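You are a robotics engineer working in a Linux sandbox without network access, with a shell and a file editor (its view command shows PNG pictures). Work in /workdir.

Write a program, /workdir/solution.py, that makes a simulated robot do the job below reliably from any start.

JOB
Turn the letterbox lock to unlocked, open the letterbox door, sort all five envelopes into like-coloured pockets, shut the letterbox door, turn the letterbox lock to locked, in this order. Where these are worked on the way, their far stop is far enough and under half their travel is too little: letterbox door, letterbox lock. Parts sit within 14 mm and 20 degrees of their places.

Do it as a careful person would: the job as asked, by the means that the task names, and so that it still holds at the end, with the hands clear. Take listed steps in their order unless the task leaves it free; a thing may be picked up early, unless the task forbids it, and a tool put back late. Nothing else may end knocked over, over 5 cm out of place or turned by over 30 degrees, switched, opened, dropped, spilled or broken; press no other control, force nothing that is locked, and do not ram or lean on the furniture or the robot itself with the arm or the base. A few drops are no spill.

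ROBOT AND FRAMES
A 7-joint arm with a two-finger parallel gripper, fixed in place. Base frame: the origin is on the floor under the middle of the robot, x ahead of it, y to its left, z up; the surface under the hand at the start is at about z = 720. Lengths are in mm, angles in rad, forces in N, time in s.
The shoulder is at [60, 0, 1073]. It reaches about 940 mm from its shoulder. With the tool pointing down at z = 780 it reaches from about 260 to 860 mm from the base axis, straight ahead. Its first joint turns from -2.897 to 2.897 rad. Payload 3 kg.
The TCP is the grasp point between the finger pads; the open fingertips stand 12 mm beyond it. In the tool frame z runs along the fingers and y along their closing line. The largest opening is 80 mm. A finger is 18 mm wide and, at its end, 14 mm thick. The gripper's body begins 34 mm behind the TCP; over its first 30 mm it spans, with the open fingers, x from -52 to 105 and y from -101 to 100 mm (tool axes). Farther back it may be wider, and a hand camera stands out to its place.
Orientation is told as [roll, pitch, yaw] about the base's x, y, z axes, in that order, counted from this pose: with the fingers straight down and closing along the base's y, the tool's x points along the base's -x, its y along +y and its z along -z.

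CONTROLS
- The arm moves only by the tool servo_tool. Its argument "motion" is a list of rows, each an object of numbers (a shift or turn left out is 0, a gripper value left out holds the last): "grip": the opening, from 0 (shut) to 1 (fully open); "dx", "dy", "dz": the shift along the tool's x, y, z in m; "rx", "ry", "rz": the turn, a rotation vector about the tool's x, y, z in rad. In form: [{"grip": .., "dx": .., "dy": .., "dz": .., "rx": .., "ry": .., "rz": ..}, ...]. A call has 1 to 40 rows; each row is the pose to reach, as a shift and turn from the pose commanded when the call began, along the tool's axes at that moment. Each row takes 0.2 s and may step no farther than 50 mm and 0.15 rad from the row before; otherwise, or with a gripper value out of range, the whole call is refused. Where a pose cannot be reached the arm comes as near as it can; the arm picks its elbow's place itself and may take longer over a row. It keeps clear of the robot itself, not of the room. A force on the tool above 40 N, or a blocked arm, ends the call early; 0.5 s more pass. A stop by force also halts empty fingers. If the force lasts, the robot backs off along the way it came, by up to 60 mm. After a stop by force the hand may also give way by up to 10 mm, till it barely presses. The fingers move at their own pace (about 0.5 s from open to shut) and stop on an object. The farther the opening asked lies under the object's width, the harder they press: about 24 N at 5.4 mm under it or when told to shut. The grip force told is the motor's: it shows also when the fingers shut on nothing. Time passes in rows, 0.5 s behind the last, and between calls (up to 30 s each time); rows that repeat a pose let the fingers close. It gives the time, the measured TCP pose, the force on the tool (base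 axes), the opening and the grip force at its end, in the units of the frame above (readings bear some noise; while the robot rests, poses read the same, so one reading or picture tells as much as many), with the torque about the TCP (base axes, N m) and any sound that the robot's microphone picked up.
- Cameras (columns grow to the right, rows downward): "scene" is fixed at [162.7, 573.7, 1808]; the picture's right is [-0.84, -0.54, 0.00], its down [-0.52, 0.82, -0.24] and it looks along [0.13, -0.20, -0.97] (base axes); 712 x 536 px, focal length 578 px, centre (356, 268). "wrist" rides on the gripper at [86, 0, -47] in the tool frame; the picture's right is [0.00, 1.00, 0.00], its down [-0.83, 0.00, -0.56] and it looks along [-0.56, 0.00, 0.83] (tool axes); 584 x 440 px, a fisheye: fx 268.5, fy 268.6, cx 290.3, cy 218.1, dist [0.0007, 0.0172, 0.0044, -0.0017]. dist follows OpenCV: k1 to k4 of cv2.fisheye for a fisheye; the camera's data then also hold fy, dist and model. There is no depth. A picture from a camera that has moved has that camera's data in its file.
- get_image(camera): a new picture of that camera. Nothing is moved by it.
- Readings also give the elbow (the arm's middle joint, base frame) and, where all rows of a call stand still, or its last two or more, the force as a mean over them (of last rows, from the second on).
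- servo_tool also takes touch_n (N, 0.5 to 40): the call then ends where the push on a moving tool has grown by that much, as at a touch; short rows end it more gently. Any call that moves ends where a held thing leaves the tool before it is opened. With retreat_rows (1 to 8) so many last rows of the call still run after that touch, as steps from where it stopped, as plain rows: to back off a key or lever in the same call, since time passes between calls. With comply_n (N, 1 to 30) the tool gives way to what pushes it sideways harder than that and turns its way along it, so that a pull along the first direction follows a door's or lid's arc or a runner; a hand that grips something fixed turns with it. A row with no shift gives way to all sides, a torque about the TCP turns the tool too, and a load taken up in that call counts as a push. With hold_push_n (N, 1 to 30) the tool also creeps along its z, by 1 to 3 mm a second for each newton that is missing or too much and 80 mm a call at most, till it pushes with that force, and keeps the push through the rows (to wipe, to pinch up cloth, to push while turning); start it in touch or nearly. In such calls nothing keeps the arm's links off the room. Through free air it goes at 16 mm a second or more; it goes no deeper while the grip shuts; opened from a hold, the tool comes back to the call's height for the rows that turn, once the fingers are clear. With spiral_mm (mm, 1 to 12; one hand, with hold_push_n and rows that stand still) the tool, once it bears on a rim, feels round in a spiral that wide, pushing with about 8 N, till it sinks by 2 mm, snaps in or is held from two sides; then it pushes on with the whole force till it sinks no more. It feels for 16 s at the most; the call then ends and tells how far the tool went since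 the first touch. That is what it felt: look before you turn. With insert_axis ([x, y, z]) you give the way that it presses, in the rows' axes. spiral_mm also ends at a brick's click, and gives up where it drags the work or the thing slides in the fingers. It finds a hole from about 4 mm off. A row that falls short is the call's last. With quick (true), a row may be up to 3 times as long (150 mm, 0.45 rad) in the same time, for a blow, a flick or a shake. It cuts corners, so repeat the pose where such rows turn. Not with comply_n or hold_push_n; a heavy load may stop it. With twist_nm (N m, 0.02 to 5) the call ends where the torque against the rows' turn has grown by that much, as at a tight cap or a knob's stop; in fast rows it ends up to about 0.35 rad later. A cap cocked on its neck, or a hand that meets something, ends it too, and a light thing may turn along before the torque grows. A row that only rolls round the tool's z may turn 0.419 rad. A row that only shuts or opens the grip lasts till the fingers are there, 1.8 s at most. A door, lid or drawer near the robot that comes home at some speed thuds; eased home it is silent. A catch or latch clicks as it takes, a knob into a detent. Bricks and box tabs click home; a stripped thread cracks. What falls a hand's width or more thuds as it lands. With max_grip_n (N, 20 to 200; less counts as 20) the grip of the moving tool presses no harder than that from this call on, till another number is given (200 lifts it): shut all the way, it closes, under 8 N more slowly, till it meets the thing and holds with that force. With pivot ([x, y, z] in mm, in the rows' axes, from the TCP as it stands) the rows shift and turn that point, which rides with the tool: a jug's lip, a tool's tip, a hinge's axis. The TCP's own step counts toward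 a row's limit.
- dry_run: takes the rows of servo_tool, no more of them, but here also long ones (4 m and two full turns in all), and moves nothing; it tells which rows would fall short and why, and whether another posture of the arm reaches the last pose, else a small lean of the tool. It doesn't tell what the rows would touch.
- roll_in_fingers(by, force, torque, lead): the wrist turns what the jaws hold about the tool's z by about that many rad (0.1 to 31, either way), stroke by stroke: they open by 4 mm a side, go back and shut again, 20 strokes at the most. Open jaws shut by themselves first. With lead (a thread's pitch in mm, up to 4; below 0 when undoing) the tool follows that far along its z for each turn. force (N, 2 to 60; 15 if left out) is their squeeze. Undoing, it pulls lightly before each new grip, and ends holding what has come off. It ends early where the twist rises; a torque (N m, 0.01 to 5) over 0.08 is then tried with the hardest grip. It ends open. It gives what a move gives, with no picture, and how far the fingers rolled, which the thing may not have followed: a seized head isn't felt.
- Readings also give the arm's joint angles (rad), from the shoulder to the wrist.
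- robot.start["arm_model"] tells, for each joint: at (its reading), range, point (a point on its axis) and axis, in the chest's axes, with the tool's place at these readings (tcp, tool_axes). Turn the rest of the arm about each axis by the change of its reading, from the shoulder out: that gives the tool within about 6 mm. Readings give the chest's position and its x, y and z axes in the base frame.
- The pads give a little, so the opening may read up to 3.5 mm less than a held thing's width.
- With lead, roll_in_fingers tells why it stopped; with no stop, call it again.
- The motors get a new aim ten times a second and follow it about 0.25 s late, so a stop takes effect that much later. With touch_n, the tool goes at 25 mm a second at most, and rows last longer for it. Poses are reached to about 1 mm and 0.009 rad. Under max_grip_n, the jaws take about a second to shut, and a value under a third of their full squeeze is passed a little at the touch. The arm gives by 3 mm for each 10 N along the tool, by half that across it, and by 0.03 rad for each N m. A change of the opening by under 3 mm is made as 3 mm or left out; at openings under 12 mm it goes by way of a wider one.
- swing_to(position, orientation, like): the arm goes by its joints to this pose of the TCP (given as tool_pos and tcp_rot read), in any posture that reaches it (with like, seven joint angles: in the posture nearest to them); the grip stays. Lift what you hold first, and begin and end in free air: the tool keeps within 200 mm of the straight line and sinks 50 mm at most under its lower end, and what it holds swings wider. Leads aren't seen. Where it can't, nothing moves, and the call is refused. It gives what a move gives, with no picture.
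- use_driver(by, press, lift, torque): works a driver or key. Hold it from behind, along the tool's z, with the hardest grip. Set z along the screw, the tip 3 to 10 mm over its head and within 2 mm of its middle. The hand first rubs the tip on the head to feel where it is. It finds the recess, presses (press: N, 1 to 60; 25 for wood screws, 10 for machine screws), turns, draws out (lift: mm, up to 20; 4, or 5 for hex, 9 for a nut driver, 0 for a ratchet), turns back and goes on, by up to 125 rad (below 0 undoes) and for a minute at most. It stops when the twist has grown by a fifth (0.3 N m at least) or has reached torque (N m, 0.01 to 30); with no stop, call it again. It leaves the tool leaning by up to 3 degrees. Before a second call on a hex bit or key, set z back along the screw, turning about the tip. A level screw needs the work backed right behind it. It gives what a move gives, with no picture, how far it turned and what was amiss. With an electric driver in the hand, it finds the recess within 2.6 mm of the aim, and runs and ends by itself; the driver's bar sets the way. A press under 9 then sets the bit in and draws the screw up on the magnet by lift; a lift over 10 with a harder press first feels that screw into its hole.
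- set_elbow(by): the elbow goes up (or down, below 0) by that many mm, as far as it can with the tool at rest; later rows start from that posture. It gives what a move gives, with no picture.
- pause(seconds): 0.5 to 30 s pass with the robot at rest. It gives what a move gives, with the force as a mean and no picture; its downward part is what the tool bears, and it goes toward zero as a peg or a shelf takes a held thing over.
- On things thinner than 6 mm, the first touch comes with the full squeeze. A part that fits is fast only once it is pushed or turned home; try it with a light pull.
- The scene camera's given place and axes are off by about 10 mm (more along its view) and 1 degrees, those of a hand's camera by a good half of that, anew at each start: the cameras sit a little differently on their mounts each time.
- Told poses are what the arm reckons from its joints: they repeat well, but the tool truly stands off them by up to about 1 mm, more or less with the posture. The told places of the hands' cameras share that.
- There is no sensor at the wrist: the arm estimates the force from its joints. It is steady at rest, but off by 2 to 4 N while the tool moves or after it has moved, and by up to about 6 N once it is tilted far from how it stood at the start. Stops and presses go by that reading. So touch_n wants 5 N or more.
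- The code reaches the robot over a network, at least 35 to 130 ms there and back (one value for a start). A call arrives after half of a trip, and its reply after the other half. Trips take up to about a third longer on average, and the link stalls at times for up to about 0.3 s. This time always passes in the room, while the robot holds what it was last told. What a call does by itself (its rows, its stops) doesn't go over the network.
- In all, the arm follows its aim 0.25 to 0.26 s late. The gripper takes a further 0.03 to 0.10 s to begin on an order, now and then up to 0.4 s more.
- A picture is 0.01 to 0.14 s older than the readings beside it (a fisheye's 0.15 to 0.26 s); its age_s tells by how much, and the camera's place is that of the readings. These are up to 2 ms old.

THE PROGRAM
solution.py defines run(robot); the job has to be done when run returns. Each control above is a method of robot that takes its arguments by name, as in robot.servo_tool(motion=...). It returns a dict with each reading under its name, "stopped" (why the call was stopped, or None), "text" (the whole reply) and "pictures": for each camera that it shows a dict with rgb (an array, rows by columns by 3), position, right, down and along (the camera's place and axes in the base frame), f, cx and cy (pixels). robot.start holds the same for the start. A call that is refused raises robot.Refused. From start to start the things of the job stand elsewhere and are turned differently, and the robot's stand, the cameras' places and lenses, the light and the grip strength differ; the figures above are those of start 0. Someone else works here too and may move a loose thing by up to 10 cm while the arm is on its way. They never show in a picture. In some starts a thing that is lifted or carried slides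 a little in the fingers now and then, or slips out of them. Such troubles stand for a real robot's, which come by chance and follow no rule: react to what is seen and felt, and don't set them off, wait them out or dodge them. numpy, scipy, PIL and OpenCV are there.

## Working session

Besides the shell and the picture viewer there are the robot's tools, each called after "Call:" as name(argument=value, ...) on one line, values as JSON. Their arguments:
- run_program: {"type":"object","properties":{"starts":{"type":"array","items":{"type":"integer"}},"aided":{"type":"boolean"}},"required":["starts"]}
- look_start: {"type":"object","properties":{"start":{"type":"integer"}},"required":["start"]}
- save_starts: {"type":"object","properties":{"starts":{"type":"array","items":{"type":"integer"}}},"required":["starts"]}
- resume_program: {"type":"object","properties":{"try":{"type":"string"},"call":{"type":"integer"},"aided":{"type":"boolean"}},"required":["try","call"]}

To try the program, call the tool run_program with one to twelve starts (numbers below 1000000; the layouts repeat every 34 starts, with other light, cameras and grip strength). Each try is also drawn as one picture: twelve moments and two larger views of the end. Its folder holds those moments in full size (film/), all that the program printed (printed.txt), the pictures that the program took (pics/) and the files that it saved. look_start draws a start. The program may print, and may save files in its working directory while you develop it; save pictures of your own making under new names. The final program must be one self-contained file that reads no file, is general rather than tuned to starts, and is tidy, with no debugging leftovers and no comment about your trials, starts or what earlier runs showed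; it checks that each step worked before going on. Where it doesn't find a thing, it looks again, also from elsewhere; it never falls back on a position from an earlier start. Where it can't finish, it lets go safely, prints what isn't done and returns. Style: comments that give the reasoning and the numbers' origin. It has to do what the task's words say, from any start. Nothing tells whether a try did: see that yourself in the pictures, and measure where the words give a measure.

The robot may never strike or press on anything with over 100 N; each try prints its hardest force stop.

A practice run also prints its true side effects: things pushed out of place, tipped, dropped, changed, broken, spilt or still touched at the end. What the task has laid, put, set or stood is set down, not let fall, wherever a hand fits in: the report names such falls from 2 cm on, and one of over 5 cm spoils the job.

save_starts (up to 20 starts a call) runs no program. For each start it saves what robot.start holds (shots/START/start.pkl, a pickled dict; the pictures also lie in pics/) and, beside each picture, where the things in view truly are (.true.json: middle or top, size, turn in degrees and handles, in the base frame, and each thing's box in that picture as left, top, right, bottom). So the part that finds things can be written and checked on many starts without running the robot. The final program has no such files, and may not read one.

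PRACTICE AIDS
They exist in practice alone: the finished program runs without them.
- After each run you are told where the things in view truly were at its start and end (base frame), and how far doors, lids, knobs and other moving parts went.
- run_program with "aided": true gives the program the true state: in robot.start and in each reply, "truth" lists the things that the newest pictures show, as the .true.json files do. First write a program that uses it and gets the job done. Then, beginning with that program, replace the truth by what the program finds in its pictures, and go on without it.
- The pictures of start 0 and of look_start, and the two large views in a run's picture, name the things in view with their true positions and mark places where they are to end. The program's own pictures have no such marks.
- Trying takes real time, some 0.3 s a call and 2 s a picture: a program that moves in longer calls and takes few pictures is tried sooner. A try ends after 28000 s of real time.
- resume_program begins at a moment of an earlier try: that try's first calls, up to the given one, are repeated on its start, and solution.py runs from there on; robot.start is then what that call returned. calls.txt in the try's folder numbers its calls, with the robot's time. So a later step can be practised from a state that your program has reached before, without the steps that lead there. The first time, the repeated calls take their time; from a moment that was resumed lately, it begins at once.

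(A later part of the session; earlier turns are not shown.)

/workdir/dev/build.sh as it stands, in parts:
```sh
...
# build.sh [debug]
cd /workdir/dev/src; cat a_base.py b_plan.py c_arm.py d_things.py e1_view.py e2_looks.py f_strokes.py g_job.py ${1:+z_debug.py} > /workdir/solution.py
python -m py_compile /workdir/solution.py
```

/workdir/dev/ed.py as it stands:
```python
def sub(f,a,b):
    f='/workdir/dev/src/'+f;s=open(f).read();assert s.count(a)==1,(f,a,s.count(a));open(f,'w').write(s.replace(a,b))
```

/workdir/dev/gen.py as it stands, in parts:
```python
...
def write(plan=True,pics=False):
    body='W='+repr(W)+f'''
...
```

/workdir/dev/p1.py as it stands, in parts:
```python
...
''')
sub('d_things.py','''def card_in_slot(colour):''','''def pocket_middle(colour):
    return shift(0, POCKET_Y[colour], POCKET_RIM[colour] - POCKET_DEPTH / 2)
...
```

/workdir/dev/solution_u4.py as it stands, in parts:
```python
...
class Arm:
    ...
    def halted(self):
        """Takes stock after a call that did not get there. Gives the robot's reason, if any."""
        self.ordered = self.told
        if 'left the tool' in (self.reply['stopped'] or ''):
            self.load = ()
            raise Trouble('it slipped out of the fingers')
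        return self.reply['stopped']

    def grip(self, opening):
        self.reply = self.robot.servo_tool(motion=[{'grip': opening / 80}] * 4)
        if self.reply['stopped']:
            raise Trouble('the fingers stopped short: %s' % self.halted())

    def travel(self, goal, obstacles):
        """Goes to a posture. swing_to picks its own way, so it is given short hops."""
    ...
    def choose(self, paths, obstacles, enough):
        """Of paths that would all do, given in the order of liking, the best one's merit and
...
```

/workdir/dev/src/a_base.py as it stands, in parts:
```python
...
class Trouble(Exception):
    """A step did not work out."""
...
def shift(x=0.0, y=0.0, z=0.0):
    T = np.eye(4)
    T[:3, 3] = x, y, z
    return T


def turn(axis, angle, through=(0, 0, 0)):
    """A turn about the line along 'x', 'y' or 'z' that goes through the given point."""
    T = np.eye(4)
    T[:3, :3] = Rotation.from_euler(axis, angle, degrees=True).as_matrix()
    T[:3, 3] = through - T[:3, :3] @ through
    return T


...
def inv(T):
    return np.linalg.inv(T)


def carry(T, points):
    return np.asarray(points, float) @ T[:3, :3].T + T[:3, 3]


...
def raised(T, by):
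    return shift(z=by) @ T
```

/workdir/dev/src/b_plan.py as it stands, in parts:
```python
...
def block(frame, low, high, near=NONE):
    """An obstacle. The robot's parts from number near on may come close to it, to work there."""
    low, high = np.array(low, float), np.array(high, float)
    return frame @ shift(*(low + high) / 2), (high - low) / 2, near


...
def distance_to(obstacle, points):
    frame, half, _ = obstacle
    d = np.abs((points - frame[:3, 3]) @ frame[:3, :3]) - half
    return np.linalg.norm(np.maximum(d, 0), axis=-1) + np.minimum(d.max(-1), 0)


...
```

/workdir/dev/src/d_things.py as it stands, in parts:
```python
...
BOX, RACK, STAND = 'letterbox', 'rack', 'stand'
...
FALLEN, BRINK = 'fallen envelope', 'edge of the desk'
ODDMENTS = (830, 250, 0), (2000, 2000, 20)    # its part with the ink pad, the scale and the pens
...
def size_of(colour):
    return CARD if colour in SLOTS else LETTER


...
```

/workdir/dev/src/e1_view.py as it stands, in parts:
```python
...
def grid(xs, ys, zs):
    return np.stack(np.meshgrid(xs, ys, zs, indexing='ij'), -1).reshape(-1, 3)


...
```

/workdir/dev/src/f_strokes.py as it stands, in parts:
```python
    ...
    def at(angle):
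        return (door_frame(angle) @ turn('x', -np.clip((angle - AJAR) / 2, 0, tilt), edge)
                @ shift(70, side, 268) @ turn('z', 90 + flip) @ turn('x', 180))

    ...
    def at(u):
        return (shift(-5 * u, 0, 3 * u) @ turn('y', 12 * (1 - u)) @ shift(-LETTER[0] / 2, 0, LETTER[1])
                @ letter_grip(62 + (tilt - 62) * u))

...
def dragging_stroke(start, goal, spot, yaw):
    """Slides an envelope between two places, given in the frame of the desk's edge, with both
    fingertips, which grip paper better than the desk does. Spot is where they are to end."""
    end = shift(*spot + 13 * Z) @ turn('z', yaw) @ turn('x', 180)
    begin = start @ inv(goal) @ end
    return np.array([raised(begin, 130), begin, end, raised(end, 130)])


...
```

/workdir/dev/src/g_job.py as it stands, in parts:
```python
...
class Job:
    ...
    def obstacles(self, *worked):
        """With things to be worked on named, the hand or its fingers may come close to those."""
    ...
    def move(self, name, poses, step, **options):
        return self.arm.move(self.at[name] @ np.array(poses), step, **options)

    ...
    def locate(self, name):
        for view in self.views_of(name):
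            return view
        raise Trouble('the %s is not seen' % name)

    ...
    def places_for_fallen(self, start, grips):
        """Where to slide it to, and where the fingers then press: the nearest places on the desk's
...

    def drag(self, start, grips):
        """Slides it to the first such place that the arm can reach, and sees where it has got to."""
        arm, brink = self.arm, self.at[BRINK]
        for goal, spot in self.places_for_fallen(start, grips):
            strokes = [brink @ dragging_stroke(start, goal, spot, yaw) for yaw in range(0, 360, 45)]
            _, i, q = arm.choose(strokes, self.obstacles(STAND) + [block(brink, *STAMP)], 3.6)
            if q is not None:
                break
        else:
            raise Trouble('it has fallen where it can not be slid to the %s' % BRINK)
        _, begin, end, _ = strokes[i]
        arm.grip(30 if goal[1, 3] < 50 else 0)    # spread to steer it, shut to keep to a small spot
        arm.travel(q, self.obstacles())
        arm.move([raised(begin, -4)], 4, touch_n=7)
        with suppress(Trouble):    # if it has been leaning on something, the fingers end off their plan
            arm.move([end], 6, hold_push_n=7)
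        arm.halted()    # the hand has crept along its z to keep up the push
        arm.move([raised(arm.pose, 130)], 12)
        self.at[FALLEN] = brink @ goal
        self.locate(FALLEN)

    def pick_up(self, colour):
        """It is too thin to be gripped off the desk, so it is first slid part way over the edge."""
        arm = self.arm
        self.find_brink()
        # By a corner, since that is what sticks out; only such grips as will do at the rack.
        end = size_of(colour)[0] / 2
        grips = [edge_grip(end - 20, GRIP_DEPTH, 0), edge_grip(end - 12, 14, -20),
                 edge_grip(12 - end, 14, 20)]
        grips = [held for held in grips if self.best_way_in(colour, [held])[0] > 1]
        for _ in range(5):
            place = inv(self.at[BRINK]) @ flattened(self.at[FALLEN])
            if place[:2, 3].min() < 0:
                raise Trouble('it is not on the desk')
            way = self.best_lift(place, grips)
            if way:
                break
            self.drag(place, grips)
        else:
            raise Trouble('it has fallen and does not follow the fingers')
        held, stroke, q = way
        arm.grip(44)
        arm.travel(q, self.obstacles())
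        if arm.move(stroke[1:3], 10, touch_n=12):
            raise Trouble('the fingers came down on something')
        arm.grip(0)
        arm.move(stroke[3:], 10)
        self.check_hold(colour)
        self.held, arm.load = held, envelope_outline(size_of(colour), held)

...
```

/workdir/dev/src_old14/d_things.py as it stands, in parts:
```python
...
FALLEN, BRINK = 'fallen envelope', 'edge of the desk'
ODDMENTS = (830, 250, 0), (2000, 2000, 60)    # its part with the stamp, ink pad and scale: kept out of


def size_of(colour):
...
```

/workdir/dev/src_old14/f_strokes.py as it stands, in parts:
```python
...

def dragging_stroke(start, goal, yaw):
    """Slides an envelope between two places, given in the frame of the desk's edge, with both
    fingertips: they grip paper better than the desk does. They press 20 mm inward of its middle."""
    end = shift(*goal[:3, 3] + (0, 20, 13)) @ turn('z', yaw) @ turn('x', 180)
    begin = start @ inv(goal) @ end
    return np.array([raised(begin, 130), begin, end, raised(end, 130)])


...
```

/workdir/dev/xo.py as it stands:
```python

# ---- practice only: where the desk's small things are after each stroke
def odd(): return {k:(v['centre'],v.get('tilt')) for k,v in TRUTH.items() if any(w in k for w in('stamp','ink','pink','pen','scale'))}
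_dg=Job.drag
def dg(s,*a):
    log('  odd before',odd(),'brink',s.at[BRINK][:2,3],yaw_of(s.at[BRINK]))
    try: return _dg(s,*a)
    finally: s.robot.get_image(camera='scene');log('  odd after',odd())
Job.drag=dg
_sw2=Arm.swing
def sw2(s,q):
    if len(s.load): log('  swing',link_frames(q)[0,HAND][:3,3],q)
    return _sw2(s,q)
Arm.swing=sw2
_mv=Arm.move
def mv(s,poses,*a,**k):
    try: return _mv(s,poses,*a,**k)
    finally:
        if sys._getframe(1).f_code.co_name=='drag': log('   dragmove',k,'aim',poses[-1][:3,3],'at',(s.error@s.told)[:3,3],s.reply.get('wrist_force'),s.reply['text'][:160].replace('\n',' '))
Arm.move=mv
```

```bash
cd /workdir/runs; for r in 073_start59 074_start45 076_start48 075_start49; do echo == $r; grep -vE "^  swing|  fit|^look|odd |measure stand|way " $r/log.txt | cut -c1-135 | head -30; done; echo; grep -E "drag from|find_brink d|held" 067_start59/log.txt 060_start45/log.txt | cut -c1-150
```

```text
== 073_start59
  measure fallen envelope q0.69 moved 42.2 err[ 0.3 -0.3 37.7] 0.5 door 112.0
  find_fallen True err[ 0.3 -0.3 37.7] 0.5 [[483.0, 258.0, 756.0], -38.0, 1]
  find_brink d [-406.9  329. ] yaw -45.2
STOP pick_up.dg.drag.mv.move.f stopped in row 26: the force on the tool changed by as much as was asked; the commanded pose now lie [-1
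   dragmove {'touch_n': 7} aim [483.  257.6 729. ] at [482.7 257.9 769. ] [-1.0, -0.5, 0.9] time_s: 591.3 tool_pos: [483.0, 258.0, 769.
   dragmove {'hold_push_n': 7} aim [271.  300.6 733. ] at [272.9 300.6 732.6] [5.2, -2.1, 8.2] time_s: 599.3 tool_pos: [273.2, 300.8, 7
   dragmove {} aim [272.9 300.6 862.6] at [271.6 300.5 860.2] [0.9, -0.6, -0.4] time_s: 602.1 tool_pos: [271.9, 300.6, 860.4] tcp_rot: 
  measure fallen envelope q0.93 moved 14.3 err[-1.  -1.3 -0.8] 0.1 door 112.0
  drag from [564.8 195.1] 8 to [387.1  79. ] 2
STOP pick_up.dg.drag.mv.move.f stopped in row 34: the force on the tool passed its limit at 40 N (the readings are from after the s [-0
   dragmove {'touch_n': 7} aim [260.7 315.4 729. ] at [261.4 314.8 733.1] [-0.7, -2.6, 1.4] time_s: 649.3 tool_pos: [261.5, 315.1, 733.
   dragmove {'hold_push_n': 7} aim [321.7 202.7 733. ] at [321.2 204.  732.9] [-2.4, 3.1, 6.4] time_s: 655.3 tool_pos: [321.4, 204.3, 7
   dragmove {} aim [321.2 204.  862.9] at [320.9 203.4 860. ] [0.7, -1.7, -0.7] time_s: 658.8 tool_pos: [321.1, 203.7, 860.2] tcp_rot: 
TROUBLE pick_up.dg.drag.locate.views_of measure the fallen envelope is not seen 0.41
TROUBLE pick_up.dg.drag.locate.views_of measure the fallen envelope is not seen 0.46
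TROUBLE pick_up.dg.drag.locate.views_of measure the fallen envelope is not seen 0.43
TROUBLE pick_up.dg.drag locate the fallen envelope is not seen 0.43
  measure fallen envelope q0.84 moved 15.3 err[-0.3 -2.   3.9] -0.9 door 112.0
  find_fallen True err[-0.3 -2.   3.9] -0.9 [[290.0, 209.0, 720.0], -41.0, 0]
  find_brink d [-402.7  328.2] yaw -45.0
TROUBLE pick_up.dg drag it has fallen where it can not be slid to the edge of the desk 0.66
  measure fallen envelope q0.85 moved 14.6 err[-1.6 -2.3  2.6] -0.7 door 112.0
  find_fallen True err[-1.6 -2.3  2.6] -0.7 [[290.0, 209.0, 720.0], -41.0, 0]
  find_brink d [-403.2  328.3] yaw -45.0
TROUBLE pick_up.dg drag it has fallen where it can not be slid to the edge of the desk 0.66
  measure fallen envelope q0.84 moved 14.7 err[ 0.5 -1.3  3.5] -0.8 door 112.0
  find_fallen True err[ 0.5 -1.3  3.5] -0.8 [[290.0, 209.0, 720.0], -41.0, 0]
  find_brink d [-404.5  328.4] yaw -45.0
TROUBLE pick_up.dg drag it has fallen where it can not be slid to the edge of the desk 0.66
== 074_start45
  measure fallen envelope q0.63 moved 44.0 err[ 2.2  0.9 24.5] 1.0 door 112.0
  find_fallen True err[ 2.2  0.9 24.5] 1.0 [[405.0, 264.0, 756.0], -29.0, 15]
  find_brink d [-498.6  281.2] yaw -45.2
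STOP pick_up.dg.drag.mv.move.f stopped in row 34: the force on the tool changed by as much as was asked; the commanded pose now lie [-0
   dragmove {'touch_n': 7} aim [338.9 354.4 729. ] at [339.1 354.  739. ] [-0.7, -0.9, 2.4] time_s: 592.4 tool_pos: [338.7, 353.6, 738.
   dragmove {'hold_push_n': 7} aim [169.2 355.1 733. ] at [169.6 355.5 732.9] [3.7, 0.8, 8.9] time_s: 598.9 tool_pos: [169.3, 354.9, 73
   dragmove {} aim [169.6 355.5 862.9] at [168.6 354.4 860.2] [-0.6, -0.7, -1.0] time_s: 601.7 tool_pos: [168.3, 353.8, 859.9] tcp_rot:
  measure fallen envelope q0.91 moved 73.7 err[1.6 0.2 3.2] 0.0 door 112.0
  drag from [598.2 193.8] 17 to [466.3  42.6] -5
TROUBLE pick_up.dg drag it has fallen where it can not be slid to the edge of the desk 0.91
  measure fallen envelope q0.91 moved 10.4 err[ 0.5 -0.6  1.3] 0.4 door 112.0
  find_fallen True err[ 0.5 -0.6  1.3] 0.4 [[206.0, 252.0, 720.0], -50.0, 0]
  find_brink d [-501.5  280. ] yaw -44.9
TROUBLE pick_up.dg drag it has fallen where it can not be slid to the edge of the desk 0.47
  measure fallen envelope q0.91 moved 7.1 err[ 0.2 -1.4  0.7] 0.4 door 112.0
  find_fallen True err[ 0.2 -1.4  0.7] 0.4 [[206.0, 252.0, 720.0], -50.0, 0]
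  find_brink d [-498.2  279.7] yaw -44.4
TROUBLE pick_up.dg drag it has fallen where it can not be slid to the edge of the desk 0.48
  measure fallen envelope q0.91 moved 5.7 err[ 0.2 -1.3 -0.8] 0.4 door 112.0
  find_fallen True err[ 0.2 -1.3 -0.8] 0.4 [[206.0, 252.0, 720.0], -50.0, 0]
  find_brink d [-500.5  282.1] yaw -45.0
TROUBLE pick_up.dg drag it has fallen where it can not be slid to the edge of the desk 0.48
== 076_start48
  measure fallen envelope q0.80 moved 24.3 err[ 1.4 -0.6 22.2] 0.0 door 112.0
  find_fallen True err[ 1.4 -0.6 22.2] 0.0 [[295.0, 434.0, 740.0], 43.0, 161]
  find_brink d [-548.8  332.6] yaw -45.2
TROUBLE pick_up.dg drag it has fallen where it can not be slid to the edge of the desk 0.71
  measure fallen envelope q0.80 moved 20.6 err[ 1.4 -1.3 18.8] -0.0 door 112.0
  find_fallen True err[ 1.4 -1.3 18.8] -0.0 [[295.0, 434.0, 740.0], 43.0, 161]
  find_brink d [-547.6  333.1] yaw -45.2
TROUBLE pick_up.dg drag it has fallen where it can not be slid to the edge of the desk 0.71
  measure fallen envelope q0.80 moved 20.7 err[ 1.1 -0.9 19.7] -0.0 door 112.0
  find_fallen True err[ 1.1 -0.9 19.7] -0.0 [[295.0, 434.0, 740.0], 43.0, 161]
  find_brink d [-548.9  332.8] yaw -45.2
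TROUBLE pick_up.dg drag it has fallen where it can not be slid to the edge of the desk 0.71
  measure fallen envelope q0.80 moved 20.2 err[ 1.6 -0.9 18.6] -0.2 door 112.0
  find_fallen True err[ 1.6 -0.9 18.6] -0.2 [[295.0, 434.0, 740.0], 43.0, 161]
  find_brink d [-548.6  332.7] yaw -45.2
TROUBLE pick_up.dg drag it has fallen where it can not be slid to the edge of the desk 0.7
== 075_start49
  measure fallen envelope q0.64 moved 37.8 err[-1.8 -1.8 20.6] 179.5 door 112.0
  find_fallen True err[-1.8 -1.8 20.6] 179.5 [[474.0, 69.0, 746.0], 135.0, 16]
  find_brink d [-397.3  280. ] yaw -45.7
STOP pick_up.dg.drag.mv.move.f stopped in row 33: the force on the tool changed by as much as was asked; the commanded pose now lie [0.
   dragmove {'touch_n': 7} aim [514.5 -38.1 729. ] at [514.8 -38.  740.2] [0.2, 0.6, 2.5] time_s: 573.8 tool_pos: [515.2, -38.4, 740.6]
   dragmove {'hold_push_n': 7} aim [ 661.7 -145.9  733. ] at [ 662.2 -146.1  733.2] [-1.1, 3.4, 8.7] time_s: 580.6 tool_pos: [662.5, -1
   dragmove {} aim [ 662.2 -146.1  863.2] at [ 661.1 -146.3  859.5] [0.7, 0.0, -2.0] time_s: 583.4 tool_pos: [661.3, -146.8, 860.1] tcp
  measure fallen envelope q0.93 moved 99.6 err[-1.5  1.4 -0.8] 179.9 door 112.0
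  drag from [681.  109.1] 0 to [887.6 177.7] -28
STOP pick_up.dg.drag.mv.move.f stopped in row 34: the force on the tool changed by as much as was asked; the commanded pose now lie [1.
   dragmove {'touch_n': 7} aim [670.1 -30.9 729. ] at [670.7 -30.6 733.3] [1.4, 1.4, 0.6] time_s: 603.3 tool_pos: [671.1, -31.1, 733.8]
   dragmove {'hold_push_n': 7} aim [ 605.2 -136.2  733. ] at [ 605.9 -136.4  733.2] [2.6, 3.7, 6.2] time_s: 608.1 tool_pos: [606.2, -13
   dragmove {} aim [ 605.9 -136.4  863.2] at [ 603.9 -136.2  859.3] [1.7, 1.0, -0.9] time_s: 610.8 tool_pos: [604.1, -136.7, 859.8] tcp
  measure fallen envelope q0.90 moved 3.7 err[-1.8  0.9 -1.1] 179.8 door 112.0
  drag from [887.6 177.7] -28 to [919.2  58.1] -30
  pick_up held [-103.    0.  -14.] op 0.3
  enter deliver.place 0
  placetrack 0.26 [3.2 0.4]
STOP deliver.place.mv.move.f stopped in row 10: the force on the tool changed by as much as was asked; the commanded pose now lie [-0.3
  measure rack q0.42 moved 0.4 err[0.5 3.1 0. ] -0.5 door 112.0

067_start59/log.txt:  find_brink d [-403.2  328.6] yaw -45.1
067_start59/log.txt:  drag from [561.9 195.4] 8 to [372.  82.] -6
067_start59/log.txt:  drag from [372.  82.] -6 to [488.1  24.3] -77
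067_start59/log.txt:  pick_up held [103.   0. -14.] op 0.2
060_start45/log.txt:  find_brink d [-498.7  279.9] yaw -44.4
060_start45/log.txt:  drag from [602.9 194.7] 18 to [419.   89.7] 56
060_start45/log.txt:  drag from [419.   89.7] 56 to [332.5  25.8] 87
060_start45/log.txt:  pick_up held [ 95.   0. -24.] op 0.2
```

```bash
cd /workdir/dev; cp -r src src_try15; cp src_old14/*.py src/; PYTHONPATH=. python - <<'E'
from ed import sub
sub('d_things.py',"""ODDMENTS = (830, 250, 0), (2000, 2000, 60)    # its part with the stamp, ink pad and scale: kept out of
""","""ODDMENTS = (830, 250, 0), (2000, 2000, 60)    # its part with the stamp, ink pad and scale: kept out of
STAMP = (835, 272, 0), (905, 342, 80)         # tall enough to meet the gripper's body
""")
sub('f_strokes.py','''def dragging_stroke(start, goal, yaw):
    """Slides an envelope between two places, given in the frame of the desk's edge, with both
    fingertips: they grip paper better than the desk does. They press 20 mm inward of its middle."""
    end = shift(*goal[:3, 3] + (0, 20, 13)) @ turn('z', yaw) @ turn('x', 180)
''','''def dragging_stroke(start, goal, corner, yaw):
    """Slides an envelope between two places, given in the frame of the desk's edge, with both
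    fingertips: they grip paper better than the desk does. They press on this corner of it or, with
    none given, 20 mm inward of its middle."""
    spot = goal[:3, 3] + 20 * Y if corner is None else carry(goal, corner)
    end = shift(*spot + 13 * Z) @ turn('z', yaw) @ turn('x', 180)
''')
s=open('src/g_job.py').read()
a=s.index("    def drag(");b=s.index("    def pick_up")
new='''    def drag(self, start, grips):
        """Slides it to the first such place that the arm can reach, and sees where it has got to."""
        arm, brink = self.arm, self.at[BRINK]
        # A small thing under it would be dragged along if it bore the press. So one that reaches in
        # among those is pressed on its farthest corner, 12 mm in, with the fingers shut.
        corners = grid((-1, 1), (-1, 1), 0) * (*np.array(size_of(self.fallen)) / 2 - 12, 0)
        gaps = distance_to(block(shift(), *ODDMENTS), carry(start, corners) + 5 * Z)
        corner = corners[gaps.argmax()] if gaps.min() < 0 else None
        for goal in self.places_for_fallen(start, grips):
            strokes = [brink @ dragging_stroke(start, goal, corner, yaw) for yaw in range(0, 360, 45)]
            _, i, q = arm.choose(strokes, self.obstacles(STAND) + [block(brink, *STAMP)], 3.6)
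            if q is not None and (inv(brink) @ strokes[i][2])[1, 3] > 25:    # the fingers end on the desk
                break
        else:
            raise Trouble('it has fallen where it can not be slid to the %s' % BRINK)
        _, begin, end, _ = strokes[i]
        arm.grip(30 if corner is None else 0)
        arm.travel(q, self.obstacles())
        arm.move([raised(begin, -4)], 4, touch_n=7)
        with suppress(Trouble):    # if it has been leaning on something, the fingers end off their plan
            arm.move([end], 6, hold_push_n=7)
        arm.halted()    # the hand has crept along its z to keep up the push
        arm.move([raised(arm.pose, 130)], 12)
        self.at[FALLEN] = brink @ goal
        self.locate(FALLEN)

'''
open('src/g_job.py','w').write(s[:a]+new+s[b:])
E
python mkres2.py "c='red' if 'red' in j.untaken else 'brown';j.untaken=[u for u in j.untaken if u!=c];j.in_rack=[u for u in j.in_rack if u!=c];j.arm.grip(12);print(j.attempt(j.sort,c))" 059_start59:40 059_start45:40 068_start48:40 070_start137:20; cat xo.py xa.py > xc.py; ./xb.sh xc.py; awk 'length>110{print FILENAME": "FNR": "length}' src/[a-g]*.py
```

```text
(no output)
```

Call:
resume_program(try="069_start137", call=160, aided=true)

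```text
start 137: the program ran to its end; ended at 435 s after 83 calls; force stops 0; side effects: stamp tipped; pink letter was pushed out of place; stamp was pushed out of place; picture: runs/077_start137/film.png
truly, at the start (base frame, mm): letterbox door middle [346.0, 665.0, 858.0], turned to 0.0 degrees (shut 0.0, open 112.0); sorting rack middle [624.0, 547.0, 776.0], turned 74.0 degrees; red envelope middle [516.0, 308.0, 781.0], turned -56.0 degrees; purple envelope middle [463.0, 273.0, 781.0], turned -56.0 degrees; orange envelope middle [543.0, 326.0, 781.0], turned -56.0 degrees; teal envelope middle [489.0, 290.0, 781.0], turned -56.0 degrees; letter stand middle [500.0, 297.0, 738.0], turned -56.0 degrees
truly, at the end (base frame, mm): letterbox lock middle [153.0, 652.0, 855.0], turned to 88.9 degrees (shut 0.0, open 90.0); letterbox door middle [203.0, 684.0, 858.0], turned to 112.0 degrees (shut 0.0, open 112.0); sorting rack middle [624.0, 547.0, 776.0], turned 74.0 degrees; brown envelope middle [385.0, 699.0, 832.0], turned -132.0 degrees; red envelope middle [650.0, 540.0, 796.0], turned 74.0 degrees; purple envelope middle [463.0, 273.0, 781.0], turned -56.0 degrees; orange envelope middle [543.0, 326.0, 781.0], turned -56.0 degrees; teal envelope middle [489.0, 290.0, 781.0], turned -56.0 degrees; letterbox middle [374.0, 699.0, 866.0], turned -42.0 degrees; letter stand middle [500.0, 297.0, 738.0], turned -56.0 degrees; rubber stamp middle [699.0, 260.0, 736.0], turned -49.0 degrees
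truly, parts that move: letterbox door turns from 0 (shut) to 112 (open) degrees: 0 at the start, 0 to 112 on the way, 112 at the end; letterbox lock turns from 0 (shut) to 90 (open) degrees: 88.9 at the start, 88.9 to 88.9 on the way, 88.9 at the end; letter scale tare button slides from 0 (shut) to 2 (open) mm: -0 at the start, -0 to -0 on the way, -0 at the end
None
```

Call:
resume_program(try="059_start59", call=330, aided=true)

```text
start 59: the program ran to its end; ended at 731 s after 82 calls; force stops 0; side effects: none; picture: runs/078_start59/film.png
truly, at the start (base frame, mm): letterbox lock middle [527.0, 535.0, 863.0], turned to 0.0 degrees (shut 0.0, open 90.0); letterbox door middle [466.0, 564.0, 858.0], turned to 0.0 degrees (shut 0.0, open 112.0); sorting rack middle [679.0, 372.0, 776.0], turned -166.0 degrees; red envelope middle [536.0, 158.0, 781.0], turned -56.0 degrees; purple envelope middle [483.0, 123.0, 781.0], turned -56.0 degrees; orange envelope middle [562.0, 176.0, 781.0], turned -56.0 degrees; teal envelope middle [509.0, 141.0, 781.0], turned -56.0 degrees; letter stand middle [520.0, 148.0, 738.0], turned -56.0 degrees; rubber stamp middle [778.0, 121.0, 759.0], turned -57.0 degrees
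truly, at the end (base frame, mm): letterbox lock middle [279.0, 516.0, 855.0], turned to 89.2 degrees (shut 0.0, open 90.0); letterbox door middle [323.0, 557.0, 858.0], turned to 111.9 degrees (shut 0.0, open 112.0); sorting rack middle [679.0, 372.0, 776.0], turned -166.0 degrees; brown envelope middle [667.0, 419.0, 791.0], turned -166.0 degrees; red envelope middle [669.0, 388.0, 796.0], turned -166.0 degrees; purple envelope middle [678.0, 357.0, 806.0], turned -166.0 degrees; orange envelope middle [691.0, 327.0, 816.0], turned -166.0 degrees; teal envelope middle [698.0, 296.0, 826.0], turned -166.0 degrees; letterbox middle [488.0, 601.0, 866.0], turned -32.0 degrees; letter stand middle [518.0, 147.0, 738.0], turned -56.0 degrees; rubber stamp middle [778.0, 121.0, 759.0], turned -57.0 degrees
truly, parts that move: letterbox lock turns from 0 (shut) to 90 (open) degrees: 0 at the start, 0 to 89.2 on the way, 89.2 at the end; letterbox door turns from 0 (shut) to 112 (open) degrees: 0 at the start, 0 to 112 on the way, 111.9 at the end
None
```

Call:
resume_program(try="059_start45", call=317, aided=true)

```text
start 45: the program ran to its end; ended at 947 s after 156 calls; force stops 0; side effects: none; picture: runs/079_start45/film.png
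truly, at the start (base frame, mm): letterbox door middle [342.0, 545.0, 858.0], turned to 0.0 degrees (shut 0.0, open 112.0); sorting rack middle [598.0, 373.0, 776.0], turned -122.0 degrees; brown envelope middle [367.0, 591.0, 832.0], turned -110.0 degrees; red envelope middle [482.0, 171.0, 781.0], turned -56.0 degrees; purple envelope middle [429.0, 135.0, 781.0], turned -56.0 degrees; orange envelope middle [509.0, 189.0, 781.0], turned -56.0 degrees; teal envelope middle [456.0, 153.0, 781.0], turned -56.0 degrees; black key middle [394.0, 516.0, 863.0], turned 70.0 degrees; letterbox middle [357.0, 586.0, 866.0], turned -20.0 degrees
truly, at the end (base frame, mm): letterbox lock middle [170.0, 460.0, 855.0], turned to 88.0 degrees (shut 0.0, open 90.0); letterbox door middle [205.0, 509.0, 858.0], turned to 112.0 degrees (shut 0.0, open 112.0); sorting rack middle [598.0, 373.0, 776.0], turned -122.0 degrees; brown envelope middle [203.0, 277.0, 720.0], turned -53.0 degrees; red envelope middle [575.0, 385.0, 797.0], turned -122.0 degrees; purple envelope middle [602.0, 368.0, 806.0], turned -122.0 degrees; orange envelope middle [630.0, 353.0, 816.0], turned -122.0 degrees; teal envelope middle [657.0, 336.0, 826.0], turned -122.0 degrees
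truly, parts that move: letterbox door turns from 0 (shut) to 112 (open) degrees: 0 at the start, 0 to 112 on the way, 112 at the end; letterbox lock turns from 0 (shut) to 90 (open) degrees: 88 at the start, 88 to 88 on the way, 88 at the end
it has fallen where it can not be slid to the edge of the desk
```

Call:
resume_program(try="068_start48", call=301, aided=true)

```text
start 48: the program ran to its end; ended at 691 s after 90 calls; force stops 0; side effects: none; picture: runs/080_start48/film.png
truly, at the start (base frame, mm): letterbox door middle [364.0, 607.0, 858.0], turned to 0.0 degrees (shut 0.0, open 112.0); sorting rack middle [630.0, 433.0, 776.0], turned -119.0 degrees; red envelope middle [402.0, 282.0, 781.0], turned -71.0 degrees; purple envelope middle [341.0, 261.0, 781.0], turned -71.0 degrees; orange envelope middle [432.0, 292.0, 781.0], turned -71.0 degrees; teal envelope middle [371.0, 271.0, 781.0], turned -71.0 degrees; letterbox middle [372.0, 651.0, 866.0], turned -11.0 degrees; black key middle [420.0, 587.0, 863.0], turned 79.0 degrees
truly, at the end (base frame, mm): letterbox door middle [236.0, 547.0, 858.0], turned to 111.7 degrees (shut 0.0, open 112.0); sorting rack middle [630.0, 433.0, 776.0], turned -119.0 degrees; brown envelope middle [579.0, 464.0, 791.0], turned 61.0 degrees; red envelope middle [606.0, 445.0, 796.0], turned -119.0 degrees; purple envelope middle [637.0, 434.0, 806.0], turned -119.0 degrees; orange envelope middle [664.0, 417.0, 816.0], turned -119.0 degrees; teal envelope middle [692.0, 402.0, 826.0], turned -119.0 degrees; rubber stamp middle [672.0, 226.0, 759.0], turned -57.0 degrees; letter stand middle [386.0, 276.0, 738.0], turned -71.0 degrees; letterbox middle [374.0, 650.0, 866.0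], turned -10.0 degrees; ink pad middle [806.0, 205.0, 728.0], turned -41.0 degrees
truly, parts that move: letterbox door turns from 0 (shut) to 112 (open) degrees: 0 at the start, 0 to 112 on the way, 111.7 at the end; letterbox lock turns from 0 (shut) to 90 (open) degrees: 87 at the start, 87 to 87 on the way, 87 at the end
None
```

```bash
cd /workdir/runs; for r in 077_start137 079_start45; do echo == $r; grep -vE "^  swing|  fit|^look|measure stand|way " $r/log.txt | cut -c1-150 | head -34; done
```

```text
== 077_start137
  measure fallen envelope q0.71 moved 23.4 err[1.1 1.9 0. ] 0.9 door 112.0
  find_fallen True err[1.1 1.9 0. ] 0.9 [[785.0, 203.0, 732.0], -23.0, 9]
  find_brink d [-551.5  428.8] yaw -44.7
  odd before {'rubber stamp': ([743.0, 299.0, 759.0], 0), 'ink pad': ([877.0, 276.0, 728.0], 0), 'pink envelope': ([954.0, 138.0, 720.0], 0), 'pen': (
STOP pick_up.dg.drag.mv.move.f stopped in row 34: the force on the tool changed by as much as was asked; the commanded pose now lie [-1.0, 1.1, 2.6] [
   dragmove {'touch_n': 7} aim [679.8 201.3 729. ] at [680.5 202.  738.5] [-1.0, 1.1, 2.6] time_s: 344.4 tool_pos: [679.8, 202.4, 738.4] tcp_rot: [-0.
   dragmove {'hold_push_n': 7} aim [595.5  73.6 733. ] at [595.6  73.2 733.9] [1.0, 2.0, 7.5] time_s: 350.2 tool_pos: [595.0, 73.7, 733.8] tcp_rot: [-
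   dragmove {} aim [595.6  73.2 863.9] at [595.4  73.2 860.6] [-0.1, 1.3, 0.2] time_s: 353.1 tool_pos: [594.8, 73.6, 860.4] tcp_rot: [0.002, 0.0, 1.57
  measure fallen envelope q0.91 moved 2.9 err[-0.1  0.6  0. ] 0.5 door 112.0
  drag from [966.4 270.2] 23 to [996.9 120.5] 21
  odd after {'rubber stamp': ([699.0, 260.0, 736.0], 89), 'ink pad': ([877.0, 276.0, 728.0], 0), 'pink envelope': ([881.0, 79.0, 720.0], 0), 'pen': ([
  odd before {'rubber stamp': ([699.0, 260.0, 736.0], 89), 'ink pad': ([877.0, 276.0, 728.0], 0), 'pink envelope': ([881.0, 79.0, 720.0], 0), 'pen': (
STOP pick_up.dg.drag.mv.move.f stopped in row 34: the force on the tool changed by as much as was asked; the commanded pose now lie [-0.3, 0.7, 1.5] [
   dragmove {'touch_n': 7} aim [719.2  88.5 729. ] at [720.2  88.8 734.6] [-0.3, 0.7, 1.5] time_s: 371.6 tool_pos: [719.7, 89.4, 734.5] tcp_rot: [-0.0
   dragmove {'hold_push_n': 7} aim [657.1  11.6 733. ] at [657.7  11.9 734.4] [1.5, 2.9, 7.1] time_s: 375.6 tool_pos: [657.2, 12.5, 734.3] tcp_rot: [0
   dragmove {} aim [657.7  11.9 864.4] at [656.   10.6 860.9] [-1.3, 1.4, -0.1] time_s: 378.5 tool_pos: [655.5, 11.2, 860.8] tcp_rot: [0.007, -0.002, 
  measure fallen envelope q0.91 moved 16.8 err[0.2 0.4 0. ] 0.5 door 112.0
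  drag from [996.9 120.5] 21 to [1008.9   23.6] 22
  odd after {'rubber stamp': ([699.0, 260.0, 736.0], 89), 'ink pad': ([877.0, 276.0, 728.0], 0), 'pink envelope': ([823.0, 4.0, 720.0], 0), 'pen': ([1
  pick_up held [ 90.   0. -24.] op 1.6
  enter deliver.place 0
  placetrack 0.66 [2.4 0.4]
  measure rack q0.64 moved 0.6 err[-0.2 -0.9  0. ] -0.4 door 112.0
== 079_start45
  measure fallen envelope q0.64 moved 8.0 err[2.2 0.9 0. ] 0.9 door 112.0
  find_fallen True err[2.2 0.9 0. ] 0.9 [[405.0, 264.0, 756.0], -29.0, 15]
  find_brink d [-497.5  279.4] yaw -44.6
  odd before {'rubber stamp': ([672.0, 156.0, 759.0], 0), 'ink pad': ([806.0, 134.0, 728.0], 0)} brink [-158.4  548.2] -44.561187337310336
STOP pick_up.dg.drag.mv.move.f stopped in row 26: the force on the tool changed by as much as was asked; the commanded pose now lie [-0.9, -1.3, 1.6] 
   dragmove {'touch_n': 7} aim [421.5 278.  729. ] at [421.3 277.7 769.5] [-0.9, -1.3, 1.6] time_s: 588.5 tool_pos: [420.8, 277.3, 769.3] tcp_rot: [-0
   dragmove {'hold_push_n': 7} aim [209.  318.8 733. ] at [210.1 320.2 733. ] [3.2, -0.7, 8.9] time_s: 596.6 tool_pos: [209.8, 319.7, 732.9] tcp_rot: 
   dragmove {} aim [210.1 320.2 863. ] at [210.1 319.3 860. ] [-2.1, -0.5, -1.3] time_s: 599.5 tool_pos: [209.8, 318.7, 859.7] tcp_rot: [0.0, -0.002, 
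  measure fallen envelope q0.92 moved 12.3 err[ 0. -0.  0.] 0.0 door 112.0
  drag from [602.8 194.4] 16 to [421.1  79. ] 13
  odd after {'rubber stamp': ([672.0, 156.0, 759.0], 0), 'ink pad': ([806.0, 134.0, 728.0], 0)}
  odd before {'rubber stamp': ([672.0, 156.0, 759.0], 0), 'ink pad': ([806.0, 134.0, 728.0], 0)} brink [-158.4  548.2] -44.561187337310336
STOP pick_up.dg.drag.mv.move.f stopped in row 34: the force on the tool changed by as much as was asked; the commanded pose now lie [-0.3, -1.1, 1.6] 
   dragmove {'touch_n': 7} aim [180.1 319.6 729. ] at [179.8 319.5 733.4] [-0.3, -1.1, 1.6] time_s: 654.2 tool_pos: [179.7, 318.9, 733.3] tcp_rot: [0.
   dragmove {'hold_push_n': 7} aim [106.2 346.6 733. ] at [106.7 346.5 733.2] [2.8, 0.5, 6.0] time_s: 660.9 tool_pos: [106.7, 345.9, 733.1] tcp_rot: [
   dragmove {} aim [106.7 346.5 863.2] at [106.1 346.5 861.3] [-1.1, -0.6, 0.1] time_s: 663.7 tool_pos: [106.0, 345.8, 860.9] tcp_rot: [0.0, 0.0, 0.79
TROUBLE pick_up.dg.drag.locate.views_of measure the fallen envelope is not seen 0.4
TROUBLE pick_up.dg.drag.locate.views_of measure the fallen envelope is not seen 0.39
TROUBLE pick_up.dg.drag.locate.views_of measure the fallen envelope is not seen 0.41
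TROUBLE pick_up.dg.drag locate the fallen envelope is not seen 0.41
  odd after {'rubber stamp': ([672.0, 156.0, 759.0], 0), 'ink pad': ([806.0, 134.0, 728.0], 0)}
  measure fallen envelope q0.91 moved 10.0 err[0.6 0.1 0. ] -0.3 door 112.0
  find_fallen True err[0.6 0.1 0. ] -0.3 [[140.0, 340.0, 720.0], -53.0, 0]
  find_brink d [-167.4  279.3] yaw -44.7
  odd before {'rubber stamp': ([672.0, 156.0, 759.0], 0), 'ink pad': ([806.0, 134.0, 728.0], 0)} brink [ 77.4 316.3] -44.6942245485395
STOP pick_up.dg.drag.mv.move.f stopped in row 34: the force on the tool changed by as much as was asked; the commanded pose now lie [-0.6, -0.7, 2.6] 
   dragmove {'touch_n': 7} aim [154.5 353.8 729. ] at [154.6 354.2 733.2] [-0.6, -0.7, 2.6] time_s: 783.5 tool_pos: [154.6, 353.6, 733.1] tcp_rot: [0.
   dragmove {'hold_push_n': 7} aim [218.4 290.5 733. ] at [218.1 291.3 733.1] [-2.5, 0.9, 8.8] time_s: 787.3 tool_pos: [218.0, 290.7, 733.0] tcp_rot: 
   dragmove {} aim [218.1 291.3 863.1] at [218.3 290.1 861.2] [-0.8, 0.0, -0.1] time_s: 790.2 tool_pos: [218.1, 289.5, 861.0] tcp_rot: [0.0, 0.0, 1.57
  measure fallen envelope q0.91 moved 2.3 err[ 0.6 -0.8  0. ] -0.6 door 112.0
  drag from [28.4 60.9] -9 to [117.4  59.6] -9
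  odd after {'rubber stamp': ([672.0, 156.0, 759.0], 0), 'ink pad': ([806.0, 134.0, 728.0], 0), 'pink envelope': ([880.0, -3.0, 720.0], 0)}
  odd before {'rubber stamp': ([672.0, 156.0, 759.0], 0), 'ink pad': ([806.0, 134.0, 728.0], 0), 'pink envelope': ([880.0, -3.0, 720.0], 0)} brink [ 7
TROUBLE pick_up.dg drag it has fallen where it can not be slid to the edge of the desk 0.91
```

```bash
cd /workdir/dev; ls; cat build.sh; wc -l src/*.py; grep -n "BRINK\|find_brink" src/*.py
```

```text
build.sh
cal.pkl
cal.py
cal32.npy
d1.py
d2.pkl
d2.py
d3.py
d4.py
d5.npy
d5.py
d6.py
d7.py
dev_hand_room.txt
e1.py
e2.py
e3.py
e4.py
e5.py
e6.py
e7.py
ed.py
f1.py
f2.py
f3.py
fail28.pkl
fail7.pkl
fail8.pkl
g1.py
g2.py
g3.py
g4.py
g5.py
g6.py
g7.py
g8.py
gen.py
geo.py
geo2.py
geolib.py
k1.py
k2.py
keys.pkl
kin.py
layouts.py
lib.py
m1.png
m2.png
mkres.py
mkres2.py
mock.py
mont.py
o1.txt
o2.txt
off.py
p1.py
p2.py
p3.py
p4.py
p5.py
p6.py
p7.py
r1.py
r2.py
r3.py
r4.py
r5.py
r6.py
r7.py
r8.py
r9.py
rep.py
s1.py
s10.py
s11.py
s12.py
s13.py
s14.py
s15.py
s16.py
s17.py
s18.py
s19.py
s2.py
s3.py
s4.py
s5.py
s6.py
s7.py
s8.pkl
s8.py
s9.py
solution_u1.py
solution_u2.py
solution_u3.py
solution_u4.py
src
src_old10
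src_old11
src_old12
src_old13
src_old14
src_old7
src_old9
src_try15
t1.py
t10.py
t2.py
t3.py
t4.py
t5.py
t6.py
t7.py
t8.py
t9.py
tab.py
u1.py
u2.py
u3.py
v1.py
v2.py
v3.py
v4.py
v5.py
v6.py
vis.py
w1.py
w10.py
w11.py
w12.py
w2.py
w3.py
w4.py
w5.py
w6.py
w7.py
w8.py
w9.py
x1.py
x2.py
x3.py
xa.py
xb.sh
xc.py
xh.py
xinj.py
xlib.py
xo.py
xplan.py
y1.py
y2.py
y3.py
y4.py
y5.py
y6.py
y7.py
y8.py
z1.py
z2.py
z3.py
z4.py
z5.py
z6.py
z7.py
z8.pkl
z8.py
z9.py
#!/bin/bash
# build.sh [debug]
cd /workdir/dev/src; cat a_base.py b_plan.py c_arm.py d_things.py e1_view.py e2_looks.py f_strokes.py g_job.py ${1:+z_debug.py} > /workdir/solution.py
python -m py_compile /workdir/solution.py
  100 src/a_base.py
  214 src/b_plan.py
  111 src/c_arm.py
   72 src/d_things.py
  160 src/e1_view.py
  162 src/e2_looks.py
  168 src/f_strokes.py
  708 src/g_job.py
   87 src/z_debug.py
 1782 total
src/d_things.py:34:FALLEN, BRINK = 'fallen envelope', 'edge of the desk'
src/g_job.py:7:BRINK_VIEWS = ((35, 80, 180), (5, 80, 180))
src/g_job.py:17:FOUND = {BOX: 0.82, RACK: 0.8, STAND: 0.72, FALLEN: 0.58, BRINK: 0.4}
src/g_job.py:48:        if BRINK in worked:    # the desk, the handles of its drawers, and the robot's pedestal
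src/g_job.py:49:            out = [block(self.at[BRINK], (-2000, 0, -TABLE), (2000, 2000, 0)),
src/g_job.py:50:                   block(self.at[BRINK], (-2000, -20, -TABLE), (2000, 0, -70)), block(shift(), *PEDESTAL)]
src/g_job.py:546:        for view in self.bare_views(BRINK_VIEWS + DESK_VIEWS):
src/g_job.py:555:    def find_brink(self):
src/g_job.py:557:        for view in self.bare_views(BRINK_VIEWS, block(self.at[FALLEN], (-125, -70, 0), (125, 70, 2))):
src/g_job.py:558:            self.at[BRINK], rating = fit([view], brink_looks(), turn('z', -60) @ on_table(-450, 380, 0),
src/g_job.py:560:            if rating > FOUND[BRINK]:
src/g_job.py:562:        raise Trouble('the %s is not seen' % BRINK)
src/g_job.py:566:        ways = [(held, self.at[BRINK] @ np.array(stroke))
src/g_job.py:568:        merit, i, q = self.arm.choose([stroke for _, stroke in ways], self.obstacles(BRINK), 2.8)
src/g_job.py:574:        brink = self.at[BRINK]
src/g_job.py:600:        arm, brink = self.arm, self.at[BRINK]
src/g_job.py:612:            raise Trouble('it has fallen where it can not be slid to the %s' % BRINK)
src/g_job.py:627:        self.find_brink()
src/g_job.py:634:            place = inv(self.at[BRINK]) @ self.at[FALLEN]
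src/z_debug.py:72:wrap('find_brink',lambda s,r:f'd {-inv(s.at[BRINK])[:2,3]} yaw {yaw_of(s.at[BRINK]):.1f}')
src/z_debug.py:73:wrap('drag',lambda s,r,p,g:f'from {p[:2,3]} {yaw_of(p):.0f} to {(inv(s.at[BRINK])@s.at[FALLEN])[:2,3]} {yaw_of(inv(s.at[BRINK])@s.at[FALLEN]):.0f}')
```

```bash
cd /workdir/dev; diff -u src_old14/g_job.py src/g_job.py; for f in a_base b_plan c_arm d_things e1_view e2_looks f_strokes; do diff -u src_old14/$f.py src/$f.py; done
```

```text
--- src_old14/g_job.py	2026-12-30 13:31:08.641443243 +0000
+++ src/g_job.py	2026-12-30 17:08:58.643749590 +0000
@@ -597,22 +597,28 @@
 
     def drag(self, start, grips):
         """Slides it to the first such place that the arm can reach, and sees where it has got to."""
-        arm = self.arm
+        arm, brink = self.arm, self.at[BRINK]
+        # A small thing under it would be dragged along if it bore the press. So one that reaches in
+        # among those is pressed on its farthest corner, 12 mm in, with the fingers shut.
+        corners = grid((-1, 1), (-1, 1), 0) * (*np.array(size_of(self.fallen)) / 2 - 12, 0)
+        gaps = distance_to(block(shift(), *ODDMENTS), carry(start, corners) + 5 * Z)
+        corner = corners[gaps.argmax()] if gaps.min() < 0 else None
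         for goal in self.places_for_fallen(start, grips):
-            strokes = [self.at[BRINK] @ dragging_stroke(start, goal, yaw) for yaw in range(0, 360, 45)]
-            _, i, q = arm.choose(strokes, self.obstacles(STAND), 3.6)    # it may lie on the stand
-            if q is not None:
+            strokes = [brink @ dragging_stroke(start, goal, corner, yaw) for yaw in range(0, 360, 45)]
+            _, i, q = arm.choose(strokes, self.obstacles(STAND) + [block(brink, *STAMP)], 3.6)
+            if q is not None and (inv(brink) @ strokes[i][2])[1, 3] > 25:    # the fingers end on the desk
                 break
         else:
             raise Trouble('it has fallen where it can not be slid to the %s' % BRINK)
         _, begin, end, _ = strokes[i]
-        arm.grip(30)
+        arm.grip(30 if corner is None else 0)
         arm.travel(q, self.obstacles())
         arm.move([raised(begin, -4)], 4, touch_n=7)
         with suppress(Trouble):    # if it has been leaning on something, the fingers end off their plan
             arm.move([end], 6, hold_push_n=7)
+        arm.halted()    # the hand has crept along its z to keep up the push
         arm.move([raised(arm.pose, 130)], 12)
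-        self.at[FALLEN] = self.at[BRINK] @ goal
+        self.at[FALLEN] = brink @ goal
         self.locate(FALLEN)
 
     def pick_up(self, colour):
--- src_old14/d_things.py	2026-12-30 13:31:08.641391233 +0000
+++ src/d_things.py	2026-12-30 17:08:58.642023359 +0000
@@ -33,6 +33,7 @@
 # The desk's near edge: x along it from its left end, y inward.
 FALLEN, BRINK = 'fallen envelope', 'edge of the desk'
 ODDMENTS = (830, 250, 0), (2000, 2000, 60)    # its part with the stamp, ink pad and scale: kept out of
+STAMP = (835, 272, 0), (905, 342, 80)         # tall enough to meet the gripper's body
 
 
 def size_of(colour):
--- src_old14/f_strokes.py	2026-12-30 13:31:08.641425133 +0000
+++ src/f_strokes.py	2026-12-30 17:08:58.643414890 +0000
@@ -149,10 +149,12 @@
             at(0, 22, 0), down, drawn_back(down, 120)]
 
 
-def dragging_stroke(start, goal, yaw):
+def dragging_stroke(start, goal, corner, yaw):
     """Slides an envelope between two places, given in the frame of the desk's edge, with both
-    fingertips: they grip paper better than the desk does. They press 20 mm inward of its middle."""
-    end = shift(*goal[:3, 3] + (0, 20, 13)) @ turn('z', yaw) @ turn('x', 180)
+    fingertips: they grip paper better than the desk does. They press on this corner of it or, with
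+    none given, 20 mm inward of its middle."""
+    spot = goal[:3, 3] + 20 * Y if corner is None else carry(goal, corner)
+    end = shift(*spot + 13 * Z) @ turn('z', yaw) @ turn('x', 180)
     begin = start @ inv(goal) @ end
     return np.array([raised(begin, 130), begin, end, raised(end, 130)])
 
```

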